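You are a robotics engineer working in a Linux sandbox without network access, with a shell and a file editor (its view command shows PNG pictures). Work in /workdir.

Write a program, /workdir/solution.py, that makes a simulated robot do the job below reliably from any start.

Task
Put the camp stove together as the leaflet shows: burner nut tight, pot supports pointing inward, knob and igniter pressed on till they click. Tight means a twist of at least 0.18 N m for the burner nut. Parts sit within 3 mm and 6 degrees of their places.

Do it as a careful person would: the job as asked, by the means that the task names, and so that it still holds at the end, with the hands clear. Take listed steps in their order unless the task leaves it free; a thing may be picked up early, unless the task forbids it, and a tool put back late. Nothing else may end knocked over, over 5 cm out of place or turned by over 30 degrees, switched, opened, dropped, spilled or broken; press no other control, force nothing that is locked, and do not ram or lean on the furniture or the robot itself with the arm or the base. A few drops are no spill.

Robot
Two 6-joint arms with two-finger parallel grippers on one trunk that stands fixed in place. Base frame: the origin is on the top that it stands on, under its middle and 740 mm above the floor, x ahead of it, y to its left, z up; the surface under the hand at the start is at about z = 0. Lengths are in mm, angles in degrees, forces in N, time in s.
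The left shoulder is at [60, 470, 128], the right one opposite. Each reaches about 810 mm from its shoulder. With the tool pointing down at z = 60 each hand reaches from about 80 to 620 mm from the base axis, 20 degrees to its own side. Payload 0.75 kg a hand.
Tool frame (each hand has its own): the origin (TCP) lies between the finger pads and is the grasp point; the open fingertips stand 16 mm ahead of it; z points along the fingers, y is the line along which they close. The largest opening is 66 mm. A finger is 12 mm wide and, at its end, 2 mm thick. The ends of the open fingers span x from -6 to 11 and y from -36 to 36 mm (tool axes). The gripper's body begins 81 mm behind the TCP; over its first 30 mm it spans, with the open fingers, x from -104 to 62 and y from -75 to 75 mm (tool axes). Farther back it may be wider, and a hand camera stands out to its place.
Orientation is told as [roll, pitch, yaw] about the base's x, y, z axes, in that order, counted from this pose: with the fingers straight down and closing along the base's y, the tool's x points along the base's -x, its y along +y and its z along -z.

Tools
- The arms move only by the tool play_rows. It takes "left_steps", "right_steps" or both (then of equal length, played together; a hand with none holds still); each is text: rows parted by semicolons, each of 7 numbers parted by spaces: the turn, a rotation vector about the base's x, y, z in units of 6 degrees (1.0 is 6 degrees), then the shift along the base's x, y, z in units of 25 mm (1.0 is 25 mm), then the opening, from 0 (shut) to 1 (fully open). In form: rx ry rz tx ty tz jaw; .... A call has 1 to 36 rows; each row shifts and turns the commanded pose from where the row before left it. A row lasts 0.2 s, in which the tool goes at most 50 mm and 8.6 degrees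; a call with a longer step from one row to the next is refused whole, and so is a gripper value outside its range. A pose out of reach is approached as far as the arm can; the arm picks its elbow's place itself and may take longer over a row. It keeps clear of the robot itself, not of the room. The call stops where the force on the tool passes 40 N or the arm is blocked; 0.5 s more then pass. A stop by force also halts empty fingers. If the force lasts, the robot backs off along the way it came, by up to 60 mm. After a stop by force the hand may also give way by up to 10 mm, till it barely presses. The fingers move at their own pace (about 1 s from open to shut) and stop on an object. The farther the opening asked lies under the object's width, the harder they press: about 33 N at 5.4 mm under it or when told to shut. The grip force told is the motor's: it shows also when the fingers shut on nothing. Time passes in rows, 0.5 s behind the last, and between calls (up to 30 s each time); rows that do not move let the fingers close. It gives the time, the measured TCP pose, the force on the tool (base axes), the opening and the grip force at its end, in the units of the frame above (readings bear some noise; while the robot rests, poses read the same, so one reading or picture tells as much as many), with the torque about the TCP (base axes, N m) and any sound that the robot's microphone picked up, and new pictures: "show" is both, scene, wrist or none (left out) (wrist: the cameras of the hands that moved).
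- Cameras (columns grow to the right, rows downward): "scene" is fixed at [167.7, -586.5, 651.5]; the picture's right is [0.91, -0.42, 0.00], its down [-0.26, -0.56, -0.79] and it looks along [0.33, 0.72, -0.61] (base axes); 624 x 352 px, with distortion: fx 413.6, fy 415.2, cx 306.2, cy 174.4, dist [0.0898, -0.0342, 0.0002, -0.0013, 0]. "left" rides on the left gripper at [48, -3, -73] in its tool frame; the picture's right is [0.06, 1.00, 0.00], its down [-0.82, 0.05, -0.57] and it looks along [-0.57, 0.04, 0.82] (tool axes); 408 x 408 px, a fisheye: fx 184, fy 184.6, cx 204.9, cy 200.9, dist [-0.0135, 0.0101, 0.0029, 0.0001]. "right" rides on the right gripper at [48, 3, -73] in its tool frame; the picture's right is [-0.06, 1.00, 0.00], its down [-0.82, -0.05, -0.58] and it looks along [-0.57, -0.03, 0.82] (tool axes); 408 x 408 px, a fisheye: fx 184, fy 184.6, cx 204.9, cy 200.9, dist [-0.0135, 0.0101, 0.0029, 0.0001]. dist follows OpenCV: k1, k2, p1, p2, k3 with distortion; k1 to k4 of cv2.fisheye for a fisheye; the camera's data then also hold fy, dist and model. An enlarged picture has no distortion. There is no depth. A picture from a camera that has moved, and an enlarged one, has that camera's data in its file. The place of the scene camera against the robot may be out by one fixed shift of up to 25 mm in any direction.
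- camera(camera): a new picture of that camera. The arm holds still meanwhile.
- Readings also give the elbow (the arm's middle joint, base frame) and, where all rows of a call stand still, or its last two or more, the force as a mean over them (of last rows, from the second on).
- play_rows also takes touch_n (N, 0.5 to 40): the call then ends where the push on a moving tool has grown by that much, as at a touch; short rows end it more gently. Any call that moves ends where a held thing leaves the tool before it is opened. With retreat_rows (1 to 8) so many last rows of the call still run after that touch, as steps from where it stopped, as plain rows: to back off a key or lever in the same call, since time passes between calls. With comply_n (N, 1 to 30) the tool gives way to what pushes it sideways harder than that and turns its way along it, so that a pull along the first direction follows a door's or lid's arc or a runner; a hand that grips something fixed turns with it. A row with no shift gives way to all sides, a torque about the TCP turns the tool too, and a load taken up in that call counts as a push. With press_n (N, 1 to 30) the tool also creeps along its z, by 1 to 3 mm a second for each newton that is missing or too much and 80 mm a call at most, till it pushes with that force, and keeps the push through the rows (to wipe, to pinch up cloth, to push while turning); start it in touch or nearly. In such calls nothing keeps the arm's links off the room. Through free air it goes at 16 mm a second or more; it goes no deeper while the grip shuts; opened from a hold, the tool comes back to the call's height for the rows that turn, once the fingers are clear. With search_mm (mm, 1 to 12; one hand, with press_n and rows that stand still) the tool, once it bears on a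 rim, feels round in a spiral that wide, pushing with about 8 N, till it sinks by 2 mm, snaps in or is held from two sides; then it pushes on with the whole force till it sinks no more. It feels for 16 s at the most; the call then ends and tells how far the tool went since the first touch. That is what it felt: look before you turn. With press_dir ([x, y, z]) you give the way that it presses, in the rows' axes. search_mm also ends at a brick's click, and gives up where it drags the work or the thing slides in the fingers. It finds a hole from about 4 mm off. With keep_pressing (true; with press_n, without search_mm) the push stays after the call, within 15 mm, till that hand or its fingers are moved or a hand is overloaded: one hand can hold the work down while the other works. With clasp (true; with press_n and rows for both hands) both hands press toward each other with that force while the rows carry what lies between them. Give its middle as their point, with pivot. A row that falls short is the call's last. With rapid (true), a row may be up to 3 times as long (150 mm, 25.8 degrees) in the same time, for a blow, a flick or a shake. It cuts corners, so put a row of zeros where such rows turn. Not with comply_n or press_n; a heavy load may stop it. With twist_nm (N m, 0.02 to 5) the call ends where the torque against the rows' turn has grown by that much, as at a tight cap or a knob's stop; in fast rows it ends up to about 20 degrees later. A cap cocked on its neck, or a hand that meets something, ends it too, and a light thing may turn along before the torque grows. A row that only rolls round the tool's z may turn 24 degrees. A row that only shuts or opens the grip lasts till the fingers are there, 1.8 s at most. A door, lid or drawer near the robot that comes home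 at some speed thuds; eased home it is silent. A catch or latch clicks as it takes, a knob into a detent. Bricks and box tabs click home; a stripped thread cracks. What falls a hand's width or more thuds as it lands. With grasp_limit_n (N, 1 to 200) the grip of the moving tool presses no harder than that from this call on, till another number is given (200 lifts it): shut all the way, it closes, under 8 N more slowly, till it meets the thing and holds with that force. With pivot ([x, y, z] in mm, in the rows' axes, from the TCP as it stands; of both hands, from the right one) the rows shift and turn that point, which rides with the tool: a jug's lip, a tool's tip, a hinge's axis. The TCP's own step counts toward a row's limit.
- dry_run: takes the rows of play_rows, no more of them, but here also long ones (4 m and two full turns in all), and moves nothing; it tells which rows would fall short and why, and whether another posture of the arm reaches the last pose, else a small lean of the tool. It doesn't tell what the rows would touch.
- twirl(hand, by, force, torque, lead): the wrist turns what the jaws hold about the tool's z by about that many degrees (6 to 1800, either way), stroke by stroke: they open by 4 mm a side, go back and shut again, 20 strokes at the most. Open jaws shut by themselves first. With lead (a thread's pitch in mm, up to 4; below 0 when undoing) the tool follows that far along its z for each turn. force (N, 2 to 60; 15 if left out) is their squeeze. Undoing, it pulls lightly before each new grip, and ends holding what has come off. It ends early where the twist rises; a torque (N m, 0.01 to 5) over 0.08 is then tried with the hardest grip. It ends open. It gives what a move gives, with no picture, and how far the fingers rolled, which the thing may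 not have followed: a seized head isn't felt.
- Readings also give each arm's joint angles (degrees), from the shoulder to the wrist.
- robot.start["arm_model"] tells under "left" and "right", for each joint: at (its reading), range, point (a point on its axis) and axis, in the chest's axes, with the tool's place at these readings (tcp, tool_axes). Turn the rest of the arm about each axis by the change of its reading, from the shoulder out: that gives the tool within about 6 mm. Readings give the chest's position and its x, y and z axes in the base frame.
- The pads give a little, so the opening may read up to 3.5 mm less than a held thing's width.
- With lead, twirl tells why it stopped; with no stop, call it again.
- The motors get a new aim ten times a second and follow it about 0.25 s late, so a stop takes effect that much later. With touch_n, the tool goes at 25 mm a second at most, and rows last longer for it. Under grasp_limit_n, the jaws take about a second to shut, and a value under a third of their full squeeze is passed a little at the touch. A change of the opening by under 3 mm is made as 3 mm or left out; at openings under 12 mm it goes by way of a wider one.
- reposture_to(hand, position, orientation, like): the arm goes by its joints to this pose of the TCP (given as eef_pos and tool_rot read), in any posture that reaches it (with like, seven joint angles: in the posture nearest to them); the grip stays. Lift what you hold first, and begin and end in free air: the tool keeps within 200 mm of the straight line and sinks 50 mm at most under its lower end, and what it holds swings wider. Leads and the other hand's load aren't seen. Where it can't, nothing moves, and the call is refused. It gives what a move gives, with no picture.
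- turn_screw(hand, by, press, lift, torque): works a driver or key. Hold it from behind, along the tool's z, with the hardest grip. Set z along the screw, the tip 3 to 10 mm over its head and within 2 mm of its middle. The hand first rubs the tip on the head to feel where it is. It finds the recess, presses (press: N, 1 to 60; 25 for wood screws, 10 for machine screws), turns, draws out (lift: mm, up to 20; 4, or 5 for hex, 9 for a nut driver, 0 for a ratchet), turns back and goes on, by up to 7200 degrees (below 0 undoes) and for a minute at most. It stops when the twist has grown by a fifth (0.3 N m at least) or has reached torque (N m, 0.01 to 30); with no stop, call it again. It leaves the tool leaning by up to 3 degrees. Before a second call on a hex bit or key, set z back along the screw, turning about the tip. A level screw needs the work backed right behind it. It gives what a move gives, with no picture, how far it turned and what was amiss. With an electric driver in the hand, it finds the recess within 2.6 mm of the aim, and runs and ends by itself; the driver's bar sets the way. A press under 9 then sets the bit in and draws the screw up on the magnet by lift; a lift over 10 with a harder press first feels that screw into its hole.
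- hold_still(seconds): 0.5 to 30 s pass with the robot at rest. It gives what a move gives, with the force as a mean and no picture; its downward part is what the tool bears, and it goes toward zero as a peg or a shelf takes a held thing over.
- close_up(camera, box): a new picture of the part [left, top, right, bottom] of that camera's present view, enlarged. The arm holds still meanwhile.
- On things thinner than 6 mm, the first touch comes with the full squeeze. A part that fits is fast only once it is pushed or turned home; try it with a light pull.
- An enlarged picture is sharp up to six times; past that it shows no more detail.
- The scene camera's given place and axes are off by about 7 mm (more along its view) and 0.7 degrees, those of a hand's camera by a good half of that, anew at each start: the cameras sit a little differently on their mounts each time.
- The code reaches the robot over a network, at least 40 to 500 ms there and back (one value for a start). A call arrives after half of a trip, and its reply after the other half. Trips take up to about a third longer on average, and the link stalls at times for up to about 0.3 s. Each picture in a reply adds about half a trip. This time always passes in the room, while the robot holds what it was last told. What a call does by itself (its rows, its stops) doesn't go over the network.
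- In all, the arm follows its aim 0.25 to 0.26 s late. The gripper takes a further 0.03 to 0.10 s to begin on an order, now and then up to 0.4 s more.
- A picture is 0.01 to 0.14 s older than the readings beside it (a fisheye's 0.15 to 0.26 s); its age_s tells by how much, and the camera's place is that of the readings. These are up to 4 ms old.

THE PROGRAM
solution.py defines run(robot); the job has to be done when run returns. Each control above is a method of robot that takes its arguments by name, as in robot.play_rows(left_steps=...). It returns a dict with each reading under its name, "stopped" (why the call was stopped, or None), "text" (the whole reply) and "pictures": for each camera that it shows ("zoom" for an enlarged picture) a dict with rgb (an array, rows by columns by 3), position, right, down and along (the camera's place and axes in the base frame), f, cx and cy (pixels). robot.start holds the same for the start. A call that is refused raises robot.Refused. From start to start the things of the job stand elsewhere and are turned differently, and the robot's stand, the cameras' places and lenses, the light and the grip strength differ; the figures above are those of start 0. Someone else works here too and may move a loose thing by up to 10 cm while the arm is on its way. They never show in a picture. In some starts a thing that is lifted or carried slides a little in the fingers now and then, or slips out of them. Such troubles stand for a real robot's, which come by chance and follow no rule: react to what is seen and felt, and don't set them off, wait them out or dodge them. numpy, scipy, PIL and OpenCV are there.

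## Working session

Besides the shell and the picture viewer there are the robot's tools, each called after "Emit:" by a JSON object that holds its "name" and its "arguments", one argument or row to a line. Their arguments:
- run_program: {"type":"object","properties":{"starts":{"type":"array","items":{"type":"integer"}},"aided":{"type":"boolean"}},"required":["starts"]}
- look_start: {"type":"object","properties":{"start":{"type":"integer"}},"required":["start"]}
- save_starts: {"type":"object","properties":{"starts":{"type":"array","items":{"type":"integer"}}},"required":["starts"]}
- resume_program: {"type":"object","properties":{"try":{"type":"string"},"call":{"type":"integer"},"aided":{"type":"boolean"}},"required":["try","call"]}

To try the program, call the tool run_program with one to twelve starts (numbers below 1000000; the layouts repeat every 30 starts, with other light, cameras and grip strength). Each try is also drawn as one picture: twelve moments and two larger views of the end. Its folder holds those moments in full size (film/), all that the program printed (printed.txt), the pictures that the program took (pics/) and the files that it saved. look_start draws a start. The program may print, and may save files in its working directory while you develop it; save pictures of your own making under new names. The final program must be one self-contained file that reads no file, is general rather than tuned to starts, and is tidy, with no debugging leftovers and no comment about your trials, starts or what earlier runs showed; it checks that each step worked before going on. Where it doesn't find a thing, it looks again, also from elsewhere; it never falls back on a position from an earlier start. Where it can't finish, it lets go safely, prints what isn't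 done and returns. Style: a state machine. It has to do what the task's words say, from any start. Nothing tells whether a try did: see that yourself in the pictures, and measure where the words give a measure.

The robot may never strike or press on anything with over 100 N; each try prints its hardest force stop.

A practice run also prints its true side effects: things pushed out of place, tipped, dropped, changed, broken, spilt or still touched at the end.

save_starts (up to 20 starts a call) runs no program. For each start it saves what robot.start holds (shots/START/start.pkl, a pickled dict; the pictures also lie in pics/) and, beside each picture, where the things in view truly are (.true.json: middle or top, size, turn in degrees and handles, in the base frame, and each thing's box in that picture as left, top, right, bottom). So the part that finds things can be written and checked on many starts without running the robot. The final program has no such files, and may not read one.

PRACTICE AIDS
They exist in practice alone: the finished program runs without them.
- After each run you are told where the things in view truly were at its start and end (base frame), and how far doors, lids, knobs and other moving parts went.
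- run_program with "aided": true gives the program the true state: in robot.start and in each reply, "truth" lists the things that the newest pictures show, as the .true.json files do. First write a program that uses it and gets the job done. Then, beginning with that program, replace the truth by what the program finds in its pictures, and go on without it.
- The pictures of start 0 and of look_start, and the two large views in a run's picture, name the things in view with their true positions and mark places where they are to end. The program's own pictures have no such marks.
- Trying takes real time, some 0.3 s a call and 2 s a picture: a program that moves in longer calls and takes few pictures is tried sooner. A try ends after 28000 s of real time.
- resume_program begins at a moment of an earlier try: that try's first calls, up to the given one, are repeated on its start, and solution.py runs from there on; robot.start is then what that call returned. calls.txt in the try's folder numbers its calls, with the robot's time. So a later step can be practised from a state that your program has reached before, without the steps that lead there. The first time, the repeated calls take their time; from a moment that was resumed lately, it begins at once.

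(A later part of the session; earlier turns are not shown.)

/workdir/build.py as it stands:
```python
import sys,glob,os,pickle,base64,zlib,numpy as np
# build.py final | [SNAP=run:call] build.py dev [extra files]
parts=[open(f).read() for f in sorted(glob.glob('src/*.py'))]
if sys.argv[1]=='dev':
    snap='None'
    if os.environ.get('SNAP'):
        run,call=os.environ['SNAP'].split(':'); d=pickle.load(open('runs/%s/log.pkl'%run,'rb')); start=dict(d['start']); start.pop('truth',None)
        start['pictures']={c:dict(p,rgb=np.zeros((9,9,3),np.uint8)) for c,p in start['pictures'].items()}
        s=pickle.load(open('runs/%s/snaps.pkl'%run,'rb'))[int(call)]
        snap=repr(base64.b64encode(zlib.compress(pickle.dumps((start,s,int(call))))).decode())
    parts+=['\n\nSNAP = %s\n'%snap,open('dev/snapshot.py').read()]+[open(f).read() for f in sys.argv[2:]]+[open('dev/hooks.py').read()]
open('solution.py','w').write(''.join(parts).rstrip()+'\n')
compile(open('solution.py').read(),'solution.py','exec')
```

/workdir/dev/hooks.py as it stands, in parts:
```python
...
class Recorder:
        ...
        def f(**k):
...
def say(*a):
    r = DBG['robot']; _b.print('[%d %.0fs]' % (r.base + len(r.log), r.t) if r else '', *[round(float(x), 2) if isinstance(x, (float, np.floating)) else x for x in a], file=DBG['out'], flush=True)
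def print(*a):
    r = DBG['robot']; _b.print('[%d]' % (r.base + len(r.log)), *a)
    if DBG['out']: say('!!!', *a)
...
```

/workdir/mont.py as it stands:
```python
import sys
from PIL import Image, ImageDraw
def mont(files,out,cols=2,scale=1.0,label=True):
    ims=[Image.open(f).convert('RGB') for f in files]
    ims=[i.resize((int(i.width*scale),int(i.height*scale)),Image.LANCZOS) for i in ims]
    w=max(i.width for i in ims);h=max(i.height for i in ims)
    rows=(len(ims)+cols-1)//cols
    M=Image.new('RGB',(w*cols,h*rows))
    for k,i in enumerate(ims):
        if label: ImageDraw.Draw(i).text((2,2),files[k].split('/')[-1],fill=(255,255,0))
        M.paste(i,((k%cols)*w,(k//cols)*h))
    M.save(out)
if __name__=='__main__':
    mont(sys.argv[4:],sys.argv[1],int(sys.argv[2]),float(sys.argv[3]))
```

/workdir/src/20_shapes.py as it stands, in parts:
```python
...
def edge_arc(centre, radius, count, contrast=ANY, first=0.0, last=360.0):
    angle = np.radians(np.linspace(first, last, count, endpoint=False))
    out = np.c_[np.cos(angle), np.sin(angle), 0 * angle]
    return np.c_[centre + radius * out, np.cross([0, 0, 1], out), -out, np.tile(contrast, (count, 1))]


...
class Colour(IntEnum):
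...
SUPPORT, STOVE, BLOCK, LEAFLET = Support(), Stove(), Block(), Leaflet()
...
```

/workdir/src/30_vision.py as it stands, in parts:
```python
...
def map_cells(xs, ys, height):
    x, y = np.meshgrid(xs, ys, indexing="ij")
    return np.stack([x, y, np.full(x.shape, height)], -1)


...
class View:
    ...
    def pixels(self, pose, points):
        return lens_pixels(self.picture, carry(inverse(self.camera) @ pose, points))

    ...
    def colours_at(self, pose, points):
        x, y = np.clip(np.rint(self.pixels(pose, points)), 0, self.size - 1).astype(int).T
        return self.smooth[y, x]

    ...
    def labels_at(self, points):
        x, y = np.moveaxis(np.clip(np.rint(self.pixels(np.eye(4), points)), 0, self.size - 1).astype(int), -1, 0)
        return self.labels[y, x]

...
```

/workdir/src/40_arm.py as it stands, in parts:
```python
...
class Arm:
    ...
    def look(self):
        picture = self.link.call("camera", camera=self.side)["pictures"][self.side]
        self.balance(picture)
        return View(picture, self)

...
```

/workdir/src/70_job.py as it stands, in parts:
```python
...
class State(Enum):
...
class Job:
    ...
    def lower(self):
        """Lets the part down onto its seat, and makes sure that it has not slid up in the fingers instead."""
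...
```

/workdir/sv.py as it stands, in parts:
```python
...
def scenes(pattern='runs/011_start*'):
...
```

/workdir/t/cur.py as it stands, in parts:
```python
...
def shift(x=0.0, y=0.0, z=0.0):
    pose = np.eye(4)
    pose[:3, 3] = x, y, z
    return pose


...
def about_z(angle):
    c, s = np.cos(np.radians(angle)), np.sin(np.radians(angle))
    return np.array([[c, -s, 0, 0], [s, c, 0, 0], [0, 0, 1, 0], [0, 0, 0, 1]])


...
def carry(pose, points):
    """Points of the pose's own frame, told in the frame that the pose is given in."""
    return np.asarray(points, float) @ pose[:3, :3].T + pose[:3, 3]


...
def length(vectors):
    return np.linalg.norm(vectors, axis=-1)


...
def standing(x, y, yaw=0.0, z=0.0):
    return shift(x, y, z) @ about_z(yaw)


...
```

```bash
cd /workdir && cut -c1-150 runs/018_start4/say.txt | awk -F'[][ ]' '($2>=73 && $2<=92) || ($2>=440 && $2<=478) || ($2>=530 && $2<=538) || ($2>=1406 && $2<=1425)' | grep -v "seek.* 0.[23]"
```

```text
[73 125s]   missing [] leaflet [614.  60.   0.]
[73 125s] PLAN DRAG stove base table left t0 [196. 134.  76.] q[111.   2.  61.   1.] c0.0 -> left t0 [176.  47.  76.] q[92.  2. 67. -5.] c0.0
[73 125s] GRIP
[75 133s]     see stove base 0.97 252 at [195.1 137.4   0.2] off [ 0.1  0.  -0.   0.  -0.   0.2]
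[77 136s]     see stove base 0.96 169 at [195.  137.3   0.3] off [ 0.1  0.  -0.  -0.2 -0.   0.3]
[78 139s]    settle [ 0.2 -0.2  0.4]
[79 140s]    jaw 0 F [ 0.9 -2.7  6.9] tw 0.009 w 8.6
[79 140s] DRAG
[80 140s]       truth camp stove base [205.0, 103.0, 43.0] 31.0 0
[80 143s]    <play_rows> stopped in row 8 (left hand): the held thing left the tool; the commanded pose is now the measured one stopped in row 8 (left
[80 143s]    touch [-36.7 -36.1  59.2] F [-1.9  1.9 -1.6] tw -0.023 w 0.0
[84 148s]     see stove base 0.08 16 at [178.3  99.   -4. ] off [ -0.    0.1 -19.5   4.3   9.3  -4. ]
[84 148s] !!! drag: the stove base is not seen where it was
[84 148s] RECOVER
[87 153s] SURVEY
[89 155s]     seek GREEN 0.54 [187.  122.4] 20
[91 161s]     seek GREEN 0.76 [191.7 120.7] 20
[92 161s]     see stove base 0.96 243 at [190.  122.3  -0.2] off [-0.   0.  10.4 -1.   2.1 -0.2]
[92 161s]   missing [] leaflet [614.  60.   0.]
[92 161s] PLAN LIFT air collar seat left t10 [327. 309.  22.] q[134.   2.  35.  -5.] c0.0 -> left t10 [191. 121.  44.] q[119.   2.  43.  -3.] c0.1
[92 161s] GRIP
[440 782s]     see pot support 0.75 94 at [239.7  44.2  49.8] off [-0.   0.7  0.2 -1.8  0.1 -0.8]
[440 782s] TAP
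[444 789s]    settle [ 0.3 -0.5 -2. ]
[445 791s]    touch [ 0.2  0.  -0.2  0.2  0.2 13.1] F [1.6 3.2 1. ] tw -0.006 w 3.9
[446 793s]    touch [-0.   0.   0.1  0.3  0.  10.1] F [-0.4 -1.9  1.4] tw -0.046 w 3.9
[446 793s] LOWER
[447 794s]    touch [0.1 0.  0.1 0.4 0.2 2.3] F [-0.5  0.3  4. ] tw -0.018 w 3.9
[448 797s]    press 3 [-0.  -0.3  0.2  0.5  0.   0.4] F [ 2.8  8.6 10.5] tw -0.057 w 3.9
[449 797s]     see pot support 0.82 102 at [238.8  42.7  24.5] off [-0.4  0.2  0.5 -0.6 -0.3 -0.3]
[452 802s] CHECK
[454 803s]     see stove base 0.93 139 at [181.2  56.5   0.7] off [-0.1  0.1  0.1 -0.  -0.1  0.7]
[455 803s]     see pot support 0.78 93 at [236.8  43.1  23.7] off [-0.2  1.3  0.7 -2.8 -0.3 -1. ]
[455 803s] !!! check: the pot support does not sit right
[455 803s] RECOVER
[458 808s] PLAN PRESS pot support seat right t0 [236.  44.  66.] q[ 56.  -1.  80. -96.] c0.1 -> -
[458 808s] GRIP
[460 811s]     see stove base 0.93 146 at [181.5  56.6   0.6] off [-0.1  0.1 -0.   0.3 -0.1  0.6]
[461 811s]     see pot support 0.80 96 at [236.1  43.6  23. ] off [-0.   1.8  0.6 -3.8 -0.1 -1.7]
[463 814s]     see stove base 0.95 101 at [181.2  56.5   0.7] off [-0.1  0.1  0.  -0.3  0.1  0.7]
[464 814s]     see pot support 0.76 91 at [234.8  44.1  22. ] off [ 0.1  2.5  0.6 -5.   0.2 -2.6]
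[467 822s]    settle [-0.8  0.6 -0.5]
[468 823s]    jaw 0 F [ -4.1 -11.7   1. ] tw -0.027 w 3.9
[468 823s] PRESS
[469 826s]    press 6 [ 39.2 -38.6  47.3] F [-0.8 -1.8 12.5] tw -0.011 w 3.9
[470 828s]    press 10 [ 39.1 -38.7  47.2] F [-2.8 -7.2 14.4] tw -0.015 w 3.9
[473 833s] CHECK
[475 834s]     see stove base 0.92 143 at [181.4  56.9   0.5] off [-0.1  0.1  0.1  0.3  0.2  0.5]
[476 834s]     see pot support 0.81 97 at [236.6  43.9  23.5] off [ 0.1  1.5  0.3 -3.3 -0.1 -1. ]
[476 834s] !!! check: the pot support does not sit right
[476 834s] RECOVER
[530 914s]    jaw 0 F [-0.1 -2.   0.5] tw -0.027 w 3.9
[530 914s] PRESS
[531 916s]    press 6 [ 41.2 -41.6  47.8] F [-2.2 -4.1  8.7] tw -0.025 w 3.9
[532 919s]    press 10 [ 41.1 -41.6  47.7] F [-2.  -4.7 13.8] tw -0.026 w 3.9
[535 924s] CHECK
[537 926s]     see stove base 0.92 149 at [181.6  56.6   0.7] off [-0.2  0.  -0.   0.2 -0.3  0.7]
[538 926s]     see pot support 0.68 83 at [239.1  41.7  25.2] off [-0.6  0.   0.6 -0.6 -1.4  0.3]
[538 926s] PLAN LIFT pot support seat right t15 [ 354. -133.   50.] q[104.   9.  45. -37.] c0.0 -> right t15 [195. 116.  68.] q[53. -1. 66. -0.] c0.3
[538 926s] GRIP
[1406 2275s]     see igniter 0.78 113 at [209.9 -47.9   8. ] off [-0.1 -0.  -0.  -0.2  0.  -1.2]
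[1406 2275s] PLAN LIFT gas knob seat left t0 [445. 355.  20.] q[106.   2.  54.   0.] c0.0 -> left t0 [262. -20.  41.] q[ 65.   2.  74. -23.] c0.0
[1406 2275s] GRIP
[1409 2283s]     see gas knob 0.87 106 at [441.8 357.1  -1. ] off [-0.3  0.1  0.  -0.3  0.4 -1. ]
[1410 2283s]       truth red gas knob [476.0, 449.0, 10.0] -42.0 0
[1411 2286s]     see gas knob 0.00 0 at [441.8 357.1  -0. ] off [ 0.  0.  0.  0.  0. -0.]
[1411 2286s] !!! grip: the gas knob is not seen where it was
[1411 2286s] RECOVER
[1414 2294s] SURVEY
[1424 2308s]     seek RED 1.0 [467.1 443.1] 0
[1425 2308s]     see gas knob 0.78 99 at [472.6 448.6  -0.5] off [ 0.6 -0.  -0.   5.5  5.5 -0.5]
[1425 2308s]   missing [] leaflet [614.  60.   0.]
[1425 2308s] PLAN LIFT gas knob seat left t0 [476. 448.  20.] q[102.   2.  56.   4.] c0.0 -> left t0 [262. -20.  41.] q[ 65.   2.  74. -23.] c0.0
[1425 2308s] GRIP
```

```bash
cd /workdir && for r in runs/*; do n=$(cat $r/say.txt $r/printed.txt 2>/dev/null | grep -c "left the tool"); c=$(wc -l < $r/calls.txt); echo -n "$(basename $r):$c:$n  "; done; echo; grep -H "left the tool" runs/*/say.txt | cut -c1-120; grep -E "PLAN" runs/017_start0/say.txt | head -4 | cut -c1-150;  cut -c1-150 runs/017_start0/say.txt | awk -F'[][ ]' '($2>=110 && $2<=118)'
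```

```text
001_start0:13:0  003_start0:67:0  004_start11:104:0  004_start6:104:0  004_start9:104:0  005_start10:140:0  005_start11:140:0  006_start11:124:0  006_start6::0  007_start11:148:0  008_start11:275:1  008_start9:57:0  009_start11:307:1  009_start9:57:0  010_start10:513:0  011_start30:48:0  011_start31:47:0  011_start32:51:0  011_start33:50:0  011_start34:48:0  011_start35:51:0  011_start36:51:0  011_start37:49:0  011_start38:49:0  011_start42:46:0  011_start43:50:0  011_start44:48:0  012_start0:8:0  013_start0:180:0  013_start2:671:0  013_start6:552:0  014_start2:483:0  015_start2:568:0  016_start2:731:0  017_start0:958:1  017_start1:436:0  017_start6:651:0  018_start1:801:0  018_start3:180:0  018_start4:1478:1  019_start4:639:0  
runs/017_start0/say.txt:[113 238s]    <play_rows> stopped in row 22 (left hand): the held thing left the tool; the comma
runs/018_start4/say.txt:[80 143s]    <play_rows> stopped in row 8 (left hand): the held thing left the tool; the command
[72 146s] PLAN LIFT air collar seat left t10 [225.  29.  22.] q[97. -1. 45. -3.] c0.0 -> left t10 [467.  93.  44.] q[69. -0. 60. -7.] c0.1
[99 200s] PLAN DRAG stove base table left t10 [467.  93.  77.] q[65. -0. 65. -7.] c0.0 -> left t10 [251. -11.  77.] q[ 77.   5.  62. -36.] c0.0
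[127 260s] PLAN LIFT wind guard seat left t0 [290. 286.  19.] q[130.  -1.  44.  -2.] c0.0 -> left t0 [374.  36.  59.] q[60. -1. 76.  0.] c0.0
[162 331s] PLAN LIFT burner head seat right t20 [501. -60.  31.] q[65.  2. 53.  7.] c0.0 -> right t20 [371.  38.  74.] q[64.  0. 58. 12.] c0.0
[111 231s]    settle [-0.5  0.5 -1.2]
[112 232s]    jaw 0 F [ 2.3 -2.5 -1.7] tw -0.022 w 8.7
[112 232s] DRAG
[113 232s]       truth camp stove base [365.0, 54.0, 43.0] -149.0 0
[113 232s]       truth brass air collar [377.0, 35.0, 31.0] 10.0 0
[113 238s]    <play_rows> stopped in row 22 (left hand): the held thing left the tool; the commanded pose is now the measured one stopped in row 22 (l
[113 238s]    touch [139.2 -90.   61. ] F [-2.3  2.9 -1.3] tw -0.049 w 0.0
[117 244s]     see stove base 0.09 16 at [314.8  18.4   0.5] off [ 0.  -0.1  6.7  3.2 -3.1  0.5]
[117 244s] !!! drag: the stove base is not seen where it was
[117 244s] RECOVERbash: runs/006_start6/calls.txt: No such file or directory
```

```bash
cd /workdir && grep -B6 -A3 "left the tool" runs/008_start11/printed.txt | cut -c1-200; echo ----; grep -B6 -A3 "left the tool" runs/009_start11/printed.txt | cut -c1-200; grep -H "PLAN DRAG" runs/*/say.txt | cut -c1-170
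```

```text
[247 368s] tight 15 -69.7 -71.9 F [-11.9  16.7  -0.2] T [-0.06 -0.07  0.37] w 19.8 33.0 -74.0 -96.0
[249 369s] tight 15 -64.7 -64.9 F [-10.3  13.7   2.7] T [-0.11 -0.03  0.14] w 18.4 32.7 -77.0 -97.0
[251 371s] tight 15 -59.7 -60.0 F [-11.9  17.3   0.3] T [-0.4  -0.01  0.12] w 15.6 32.9 -78.0 -98.0
[253 372s] undo -63.7 -61.8 F [-11.9  17.1  -0.3] T [-0.11 -0.08 -0.2 ] w 15.2 32.8 -78.0 -98.0
[255 374s] undo -67.7 -65.7 F [-3.2  2.8  6.5] T [ 0.22  0.19 -0.28] w 15.0 32.4 -76.0 -98.0
[257 375s] undo -71.7 -69.9 F [-3.   3.4  4.3] T [ 0.22  0.11 -0.19] w 15.0 33.4 -72.0 -98.0
[258 377s]    <play_rows> stopped in row 3 (left hand): the held thing left the tool; the commanded pose is now the measured one stopped in row 3 (left hand): the held thing left the tool; the command
[259 377s] undo -74.9 -74.9 F [-4.4  7.5 -2.2] T [-0.19 -0.08  0.03] w 0.0 25.0 -71.0 -98.0
[261 378s] undo -78.9 -78.7 F [ 3.7 -4.5  2.2] T [ 0.18  0.05 -0.01] w 0.0 25.2 -71.0 -98.0
[263 380s] undo -82.9 -82.5 F [-3.5  5.7 -1.9] T [-0.19 -0.07 -0.01] w 0.0 25.2 -71.0 -98.0
----
[224 366s] tight -95.0 lag 0.66 [-0.65  1.62 95.34] F [  5.5 -10.2  15.1] T [ 0.09 -0.09  0.16] w 23.2 33.4 -117.0 -139.0
[226 368s] tight -89.0 lag 1.03 [-0.12  0.39 95.29] F [-3.3  3.1  8.8] T [-0.4  -0.33  0.24] w 23.4 32.9 -117.0 -139.0
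[228 369s] tight -83.0 lag -0.10 [-0.29 -1.38 94.71] F [-1.8 -0.7  9.9] T [-0.07 -0.22  0.06] w 22.4 32.7 -117.0 -139.0
[230 371s] tight -77.0 lag -0.81 [-0.76 -3.53 94.55] F [-4.1  1.  12. ] T [-0.22 -0.22 -0.04] w 20.4 33.0 -115.0 -139.0
[232 373s] tight -71.0 lag 0.58 [-0.94 -4.85 94.64] F [-8.2  8.7  8.9] T [-0.4  -0.24  0.14] w 19.6 32.8 -115.0 -139.0
[234 374s] tight -65.0 lag 1.03 [-1.74 -5.66 94.69] F [-3.9  0.6 14.9] T [-0.22 -0.11  0.18] w 19.2 33.6 -116.0 -139.0
[235 376s]    <play_rows> stopped in row 4 (left hand): the held thing left the tool; the commanded pose is now the measured one stopped in row 4 (left hand): the held thing left the tool; the command
[236 376s] tight -58.9 lag 0.00 [  1.27 -10.75  94.89] F [-4.   7.4 -0.7] T [-0.11 -0.11  0.01] w 0.0 25.6 -93.0 -140.0
[238 378s] tight -52.9 lag 0.76 [  1.38 -11.15  94.92] F [-0.2  1.6  0.9] T [-0.17 -0.12  0.03] w 0.0 25.8 -93.0 -140.0
[240 380s] tight -46.9 lag 0.57 [  1.86 -11.19  95.63] F [-0.5 -1.7  0.9] T [ 0.   -0.05  0.  ] w 0.0 26.1 -93.0 -140.0
runs/017_start0/say.txt:[99 200s] PLAN DRAG stove base table left t10 [467.  93.  77.] q[65. -0. 65. -7.] c0.0 -> left t10 [251. -11.  77.] q[ 77.   5.  62. -36.] c0.0
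runs/017_start0/say.txt:[224 461s] PLAN DRAG stove base table left t10 [372.  35.  94.] q[71. -1. 65.  1.] c0.0 -> left t10 [296. -26.  94.] q[ 65.   1.  67. -10.] c0.0
runs/017_start0/say.txt:[368 801s] PLAN DRAG burner nut table right t0 [275. -37.  92.] q[77.  3. 76. -3.] c0.6 -> right t0 [191.  -7.  92.] q[78.  3. 76.  8.] c0.0
runs/017_start1/say.txt:[250 583s] PLAN DRAG stove base table right t0 [351. -89.  93.] q[78.  1. 76.  2.] c0.0 -> right t0 [162. -22.  93.] q[84.  1. 74. 27.] c0.0
runs/017_start6/say.txt:[206 327s] PLAN DRAG stove base table right t0 [346. -16.  93.] q[55.  2. 86. -2.] c0.0 -> right t0 [282. -22.  93.] q[70.  2. 79.  4.] c0.0
runs/018_start1/say.txt:[118 283s] PLAN DRAG stove base table right t0 [353. -92.  76.] q[80.  1. 74.  1.] c0.0 -> right t0 [282. -22.  76.] q[73.  1. 76. 12.] c0.0
runs/018_start4/say.txt:[73 125s] PLAN DRAG stove base table left t0 [196. 134.  76.] q[111.   2.  61.   1.] c0.0 -> left t0 [176.  47.  76.] q[92.  2. 67. -5.] c0.0
runs/018_start4/say.txt:[217 370s] PLAN DRAG stove base table left t0 [193. 120.  93.] q[106.   2.  65. -53.] c0.3 -> left t0 [178.  49.  93.] q[ 90.   2.  70. -58.] c0.0
```

```bash
cd /workdir && cat > dev/x3.py <<'E'


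def experiment(job):
    job.planner.drag = lambda: None
    state = State.PLAN
    try:
        for k in range(40):
            state = getattr(job, state.name.lower())()
            if job.scene.parts[1].seat: break
    except Trouble as t:
        say('!!!', t)
    job.arm.look()
E
SNAP=018_start4:73 python3 build.py dev dev/x3.py
```

```text
(no output)
```

Emit:
{"name": "resume_program", "arguments": {
  "try": "018_start4",
  "call": 73,
  "aided": true
}}

```text
start 4: the program ran to its end; ended at 220 s after 58 calls; force stops 0; side effects: none; picture: runs/020_start4/film.png
truly, at the start (base frame, mm): camp stove base middle [209.0, 118.0, 43.0], turned 28.0 degrees; brass air collar middle [329.0, 310.0, 9.0], turned 175.0 degrees; wind guard middle [450.0, 282.0, 7.0], turned -58.0 degrees; copper burner head middle [383.0, 76.0, 12.0], turned -50.0 degrees; flame disc middle [303.0, 385.0, 5.0], turned 165.0 degrees; pot support middle [359.0, -141.0, 43.0], turned 76.0 degrees; pot support middle [343.0, -207.0, 43.0], turned -104.0 degrees; pot support middle [423.0, -156.0, 43.0], turned 76.0 degrees; pot support middle [407.0, -222.0, 43.0], turned -104.0 degrees; burner nut middle [616.0, 339.0, 6.0], turned 18.0 degrees; red gas knob middle [445.0, 358.0, 10.0], turned -44.0 degrees; push igniter middle [324.0, -56.0, 10.0], turned -8.0 degrees; slotted wooden block middle [415.0, -189.0, 10.0], turned -104.0 degrees; leaflet middle [706.0, 52.0, 133.0], turned -97.0 degrees
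truly, at the end (base frame, mm): camp stove base middle [209.0, 119.0, 43.0], turned 28.0 degrees; brass air collar middle [199.0, 139.0, 31.0], turned 136.0 degrees; wind guard middle [198.0, 139.0, 47.0], turned -107.0 degrees; copper burner head middle [383.0, 76.0, 12.0], turned -50.0 degrees; flame disc middle [303.0, 385.0, 5.0], turned 165.0 degrees; pot support middle [359.0, -141.0, 43.0], turned 76.0 degrees; pot support middle [343.0, -207.0, 43.0], turned -104.0 degrees; pot support middle [423.0, -156.0, 43.0], turned 76.0 degrees; pot support middle [407.0, -222.0, 43.0], turned -104.0 degrees; burner nut middle [616.0, 339.0, 6.0], turned 18.0 degrees; red gas knob middle [445.0, 358.0, 10.0], turned -44.0 degrees; push igniter middle [324.0, -56.0, 10.0], turned -8.0 degrees; slotted wooden block middle [415.0, -189.0, 10.0], turned -104.0 degrees
cpu 7 s, 58 calls
```

```bash
cd /workdir && cat collect.py; sed -n 56,60p runs/018_start1/calls.txt | cut -c1-150; ls runs/018_start1/pics | grep png | sed -n 20,40p | tr '\n' ' '; cat sv.py; ls runs/011_start30
```

```text
# collect.py RUN : replays a run with its own solution and stores each match call (view + expected) in RUN/views.pkl
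import sys,os,pickle,cv2,numpy as np
from replay import *
os.environ['REPLAY']='1'
run=sys.argv[1]; m=load(run+'/solution.py'); m.DBG['out']=open('/dev/null','w'); out=[]
f=m.View.match
def g(self,expected,edges_from,reach,doubt,turns=((0,0,0),),blockers=None):
    r=f(self,expected,edges_from,reach,doubt,turns,blockers); a=self.arm; rec=m.DBG['robot']
    out.append(dict(call=rec.base+len(rec.log),name=getattr(getattr(edges_from,'__self__',None),'name','fingers'),caller=sys._getframe(1).f_code.co_name,
        picture=dict(self.picture,rgb=cv2.imencode('.png',self.picture['rgb'])[1]),arm={k:np.array(getattr(a,k)) for k in ('shoulder','told_mount','mount','offsets','wood','width')},side=a.side,
        expected=expected,reach=reach,doubt=doubt,turns=turns,blockers=None if blockers is None else [(s.low,s.high,s.round,s.pose) for s in blockers],pose=r.pose,share=r.share,found=r.found))
    return r
m.View.match=g
try: m.run(Fake(run))
except End as e: print('END',e)
pickle.dump(out,open(run+'/views.pkl','wb')); print(len(out))
56 144.8 s close_up
57 147.4 s play_rows
58 147.9 s camera
59 149.3 s close_up
60 150.4 s close_up
048_right.png 049_zoom.png 052_zoom.png 055_zoom.png 058_zoom.png 061_zoom.png 063_right.png 065_zoom.png 066_zoom.png 068_right.png 069_zoom.png 071_zoom.png 072_zoom.png 073_zoom.png 074_zoom.png 075_zoom.png 078_right.png 079_zoom.png 080_zoom.png 081_zoom.png 082_zoom.png import pickle,glob,sys,numpy as np,cv2
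from replay import load
np.set_printoptions(precision=2,suppress=True,linewidth=170)
import subprocess; src=''.join(open(f).read() for f in sorted(glob.glob('src/*.py'))); open('t/cur.py','w').write(src); S=load('t/cur.py')
class R:
    def __init__(s,start): s.start=start
def scenes(pattern='runs/011_start*'):
    for run in sorted(glob.glob(pattern)):
        d=pickle.load(open(run+'/views.pkl','rb')); st=pickle.load(open(run+'/log.pkl','rb'))['start']
        link=S.Link(R(st)); arms={s:S.Arm(link,s) for s in ('left','right')}
        for a,(o,m) in zip(arms.values(),d['cal']): a.offsets,a.mount=o,m
        views=[]
        for side,pic,wood,w,th in d['views']:
            arms[side].wood=wood; v=S.View(pic,arms[side]); v.th=th; views.append(v)
        yield run,views,d['truth'],d['stove']
calls.txt
film
film.png
log.pkl
pics
printed.txt
solution.py
views.pkl
```

```bash
cd /workdir && cat > t/a2.py <<'E'
from sv import *
ims=[]
for run,views,truth,stove in scenes():
    b=[t for t in (truth.values() if isinstance(truth,dict) else truth) if t['name'].startswith('slotted')][0]
    pose=S.standing(*b['centre'][:2],b['yaw'])@S.shift(0,-32.5,0)
    v=min(views,key=lambda v:S.length(v.pixels(pose,np.array([[0,30,20.]]))[0]-(204,150)))
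    pts=v.pixels(pose,np.array([(x,y,20.) for x in(-75,75) for y in(-57.5,122.5)]+[(0,92,20)]))
    c=pts[:4].mean(0).astype(int); im=np.pad(v.picture['rgb'],((100,100),(100,100),(0,0)))[c[1]:c[1]+200,c[0]:c[0]+200].copy()
    im=cv2.resize(im,None,fx=1.6,fy=1.6,interpolation=cv2.INTER_CUBIC)
    for p in pts: cv2.circle(im,tuple(int(x) for x in (p-c+100)*1.6),2,(255,0,255),-1)
    ims.append(im)
cv2.imwrite('t/m.png',np.vstack([np.hstack(ims[k:k+4]) for k in (0,4,8)])[...,::-1])
E
python3 - < t/a2.py; python3 mont.py t/m2.png 2 1.5 runs/018_start1/pics/078_right.png runs/018_start1/pics/079_zoom.png
```

```text
(no output)
```

View /workdir/t/m.png

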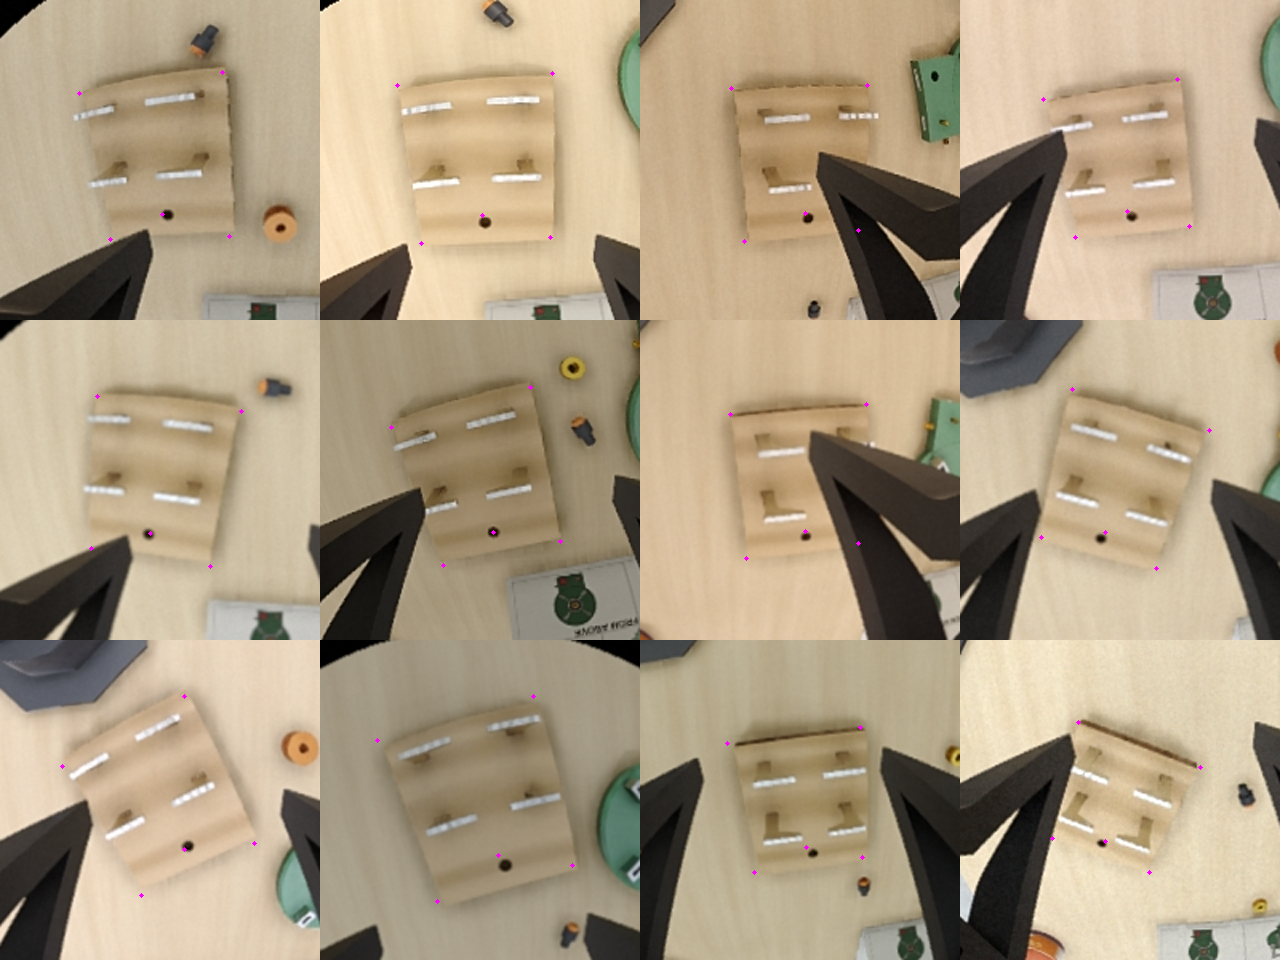

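View /workdir/t/m2.png

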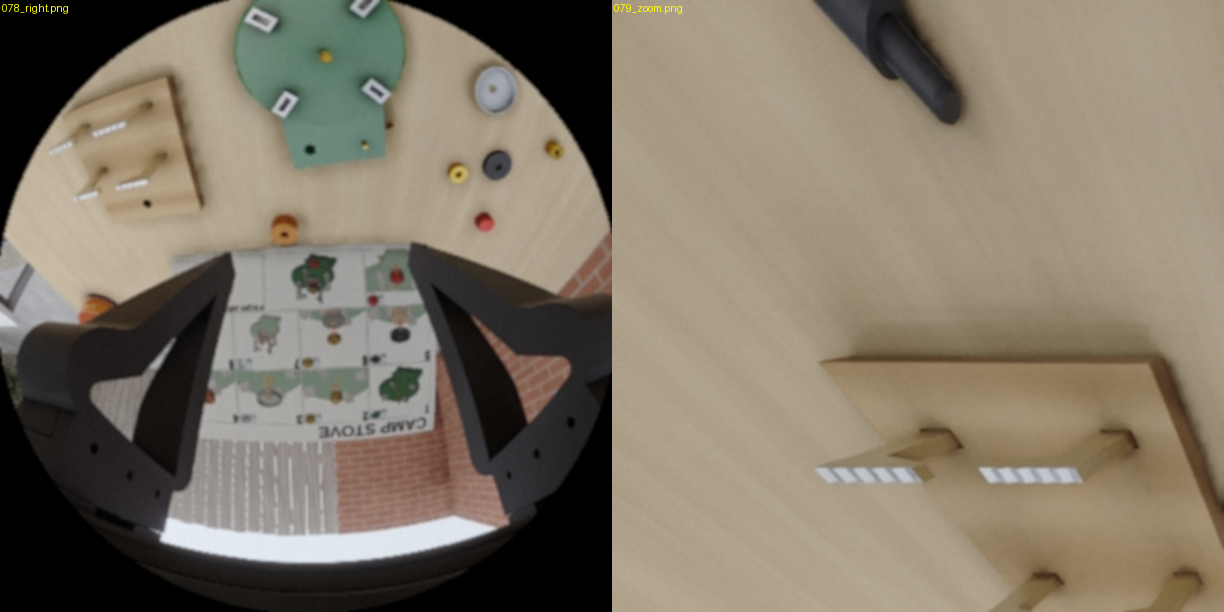

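```bash
cd /workdir && cat > t/a3.py <<'E'
from sv import *
for run,views,truth,stove in scenes():
    b=[t for t in (truth.values() if isinstance(truth,dict) else truth) if t['name'].startswith('slotted')][0]
    pose=S.standing(*b['centre'][:2],b['yaw'])@S.shift(0,-32.5,0)
    out=[]
    for v in views:
        if (v.labels_at(S.carry(pose,S.map_cells(np.arange(-50,51,10),np.array([-32.,32]),79).reshape(-1,3)))==S.Colour.HIDDEN).mean()>.25: continue
        def tint(p,ys):
            pts=S.map_cells(np.arange(-60,61,10),ys,20.).reshape(-1,3)
            ok=v.labels_at(S.carry(p,pts))!=S.Colour.HIDDEN
            c=v.colours_at(p,pts[ok]); return (np.median(c[:,2]/c[:,0]) if ok.sum()>3 else np.nan),ok.mean()
        a,b_,c=tint(pose,np.arange(70,111,10)),tint(pose@S.about_z(180),np.arange(70,111,10)),tint(pose,np.arange(-40,41,10))
        out.append('%.2f/%.2f/%.2f(%d,%d)'%(a[0],c[0],b_[0],a[1]*9.9,b_[1]*9.9))
    print(run[-2:],' '.join(out))
E
python3 - < t/a3.py
```

```text
30 0.67/0.64/0.72(7,9) 0.68/0.65/0.73(8,9) 0.68/0.64/0.69(9,6)
31 0.69/0.64/0.74(9,9) 0.68/0.66/0.75(9,9) 0.70/0.66/0.75(4,9)
32 0.65/0.75/0.75(9,9)
33 0.69/0.66/0.75(9,9)
34 0.71/0.66/0.76(4,5) 0.68/0.64/0.73(7,9) 0.68/0.65/0.74(7,9) 0.69/0.64/0.72(9,9)
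35 0.68/0.62/0.71(9,9) 0.67/0.63/0.74(9,9)
36 
37 0.68/0.65/0.75(9,9)
38 0.70/0.67/0.73(9,9)
42 0.67/0.62/0.74(9,9) 0.68/0.64/0.74(9,8) 0.69/0.64/0.74(9,6)
43 0.67/0.62/0.74(9,9) 0.67/0.63/0.73(9,3)
44 0.68/0.66/0.73(9,1) 0.69/0.66/0.75(9,8) 0.68/0.64/0.74(9,9)
```

```bash
cd /workdir && cat > t/a3.py <<'E'
from sv import *
def spot(v,pose):
    centres=S.map_cells(np.arange(-12,13,2),np.arange(-12,13,2),0.).reshape(-1,1,3)+S.BLOCK.hole
    ring=(centres+S.edge_arc((0,0,0),14,12)[:,:3]).reshape(-1,3)
    wood=(v.labels_at(S.carry(pose,ring))==S.Colour.WOOD).reshape(-1,12).mean(1)
    dark=v.colours_at(pose,ring).mean(1).reshape(-1,12).min(1)-v.colours_at(pose,centres[:,0]).mean(1)
    return (dark*(wood>.7)).max(), wood[dark.argmax()]
for run,views,truth,stove in scenes():
    b=[t for t in (truth.values() if isinstance(truth,dict) else truth) if t['name'].startswith('slotted')][0]
    pose=S.standing(*b['centre'][:2],b['yaw'])@S.shift(0,-32.5,0)
    out=[]
    for v in views:
        if (v.labels_at(S.carry(pose,S.map_cells(np.arange(-50,51,10),np.array([-32.,32]),79).reshape(-1,3)))==S.Colour.HIDDEN).mean()>.6: continue
        out.append('%.2f(%.1f)/%.2f(%.1f)'%(*spot(v,pose),*spot(v,pose@S.about_z(180))))
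    print(run[-2:],' '.join(out))
E
python3 - < t/a3.py
```

```text
30 -0.00(0.0)/-0.00(0.0) 0.37(0.8)/-0.00(0.0) 0.16(0.5)/-0.02(1.0) 0.66(0.9)/-0.02(1.0) 0.50(0.8)/-0.00(0.7)
31 0.63(1.0)/-0.01(1.0) 0.63(1.0)/-0.01(1.0) -0.00(0.2)/-0.01(1.0)
32 -0.00(0.2)/0.00(1.0) 0.65(1.0)/-0.02(1.0) 0.69(1.0)/-0.00(0.0) 0.68(0.9)/-0.02(1.0)
33 -0.00(0.0)/0.00(1.0) 0.00(0.0)/0.00(0.0) -0.00(0.0)/-0.00(1.0) 0.55(1.0)/-0.00(0.0) 0.62(1.0)/-0.01(1.0)
34 -0.00(0.4)/-0.00(0.5) 0.55(0.8)/-0.01(1.0) 0.62(0.7)/-0.01(1.0) 0.48(1.0)/-0.05(1.0)
35 0.58(1.0)/-0.00(1.0) 0.56(1.0)/-0.01(1.0) -0.00(0.0)/-0.01(1.0) 0.38(0.8)/-0.00(0.0)
36 0.62(1.0)/-0.02(1.0) 0.62(1.0)/-0.00(0.0) 0.62(1.0)/-0.00(0.0)
37 0.65(1.0)/-0.01(1.0) 0.60(1.0)/-0.00(0.0) -0.00(0.0)/-0.00(1.0)
38 0.65(1.0)/-0.00(0.6) 0.52(1.0)/-0.00(0.0) -0.00(0.0)/0.00(0.3)
42 0.00(0.0)/0.00(0.0) 0.56(1.0)/-0.02(1.0) 0.60(1.0)/-0.00(0.8) 0.68(0.8)/-0.00(0.3)
43 0.61(1.0)/-0.02(1.0) 0.63(1.0)/-0.00(0.0) 0.70(1.0)/-0.00(0.0)
44 0.50(1.0)/-0.00(0.0) 0.60(1.0)/-0.00(1.0) 0.64(1.0)/-0.01(1.0) -0.00(0.0)/0.00(1.0)
```

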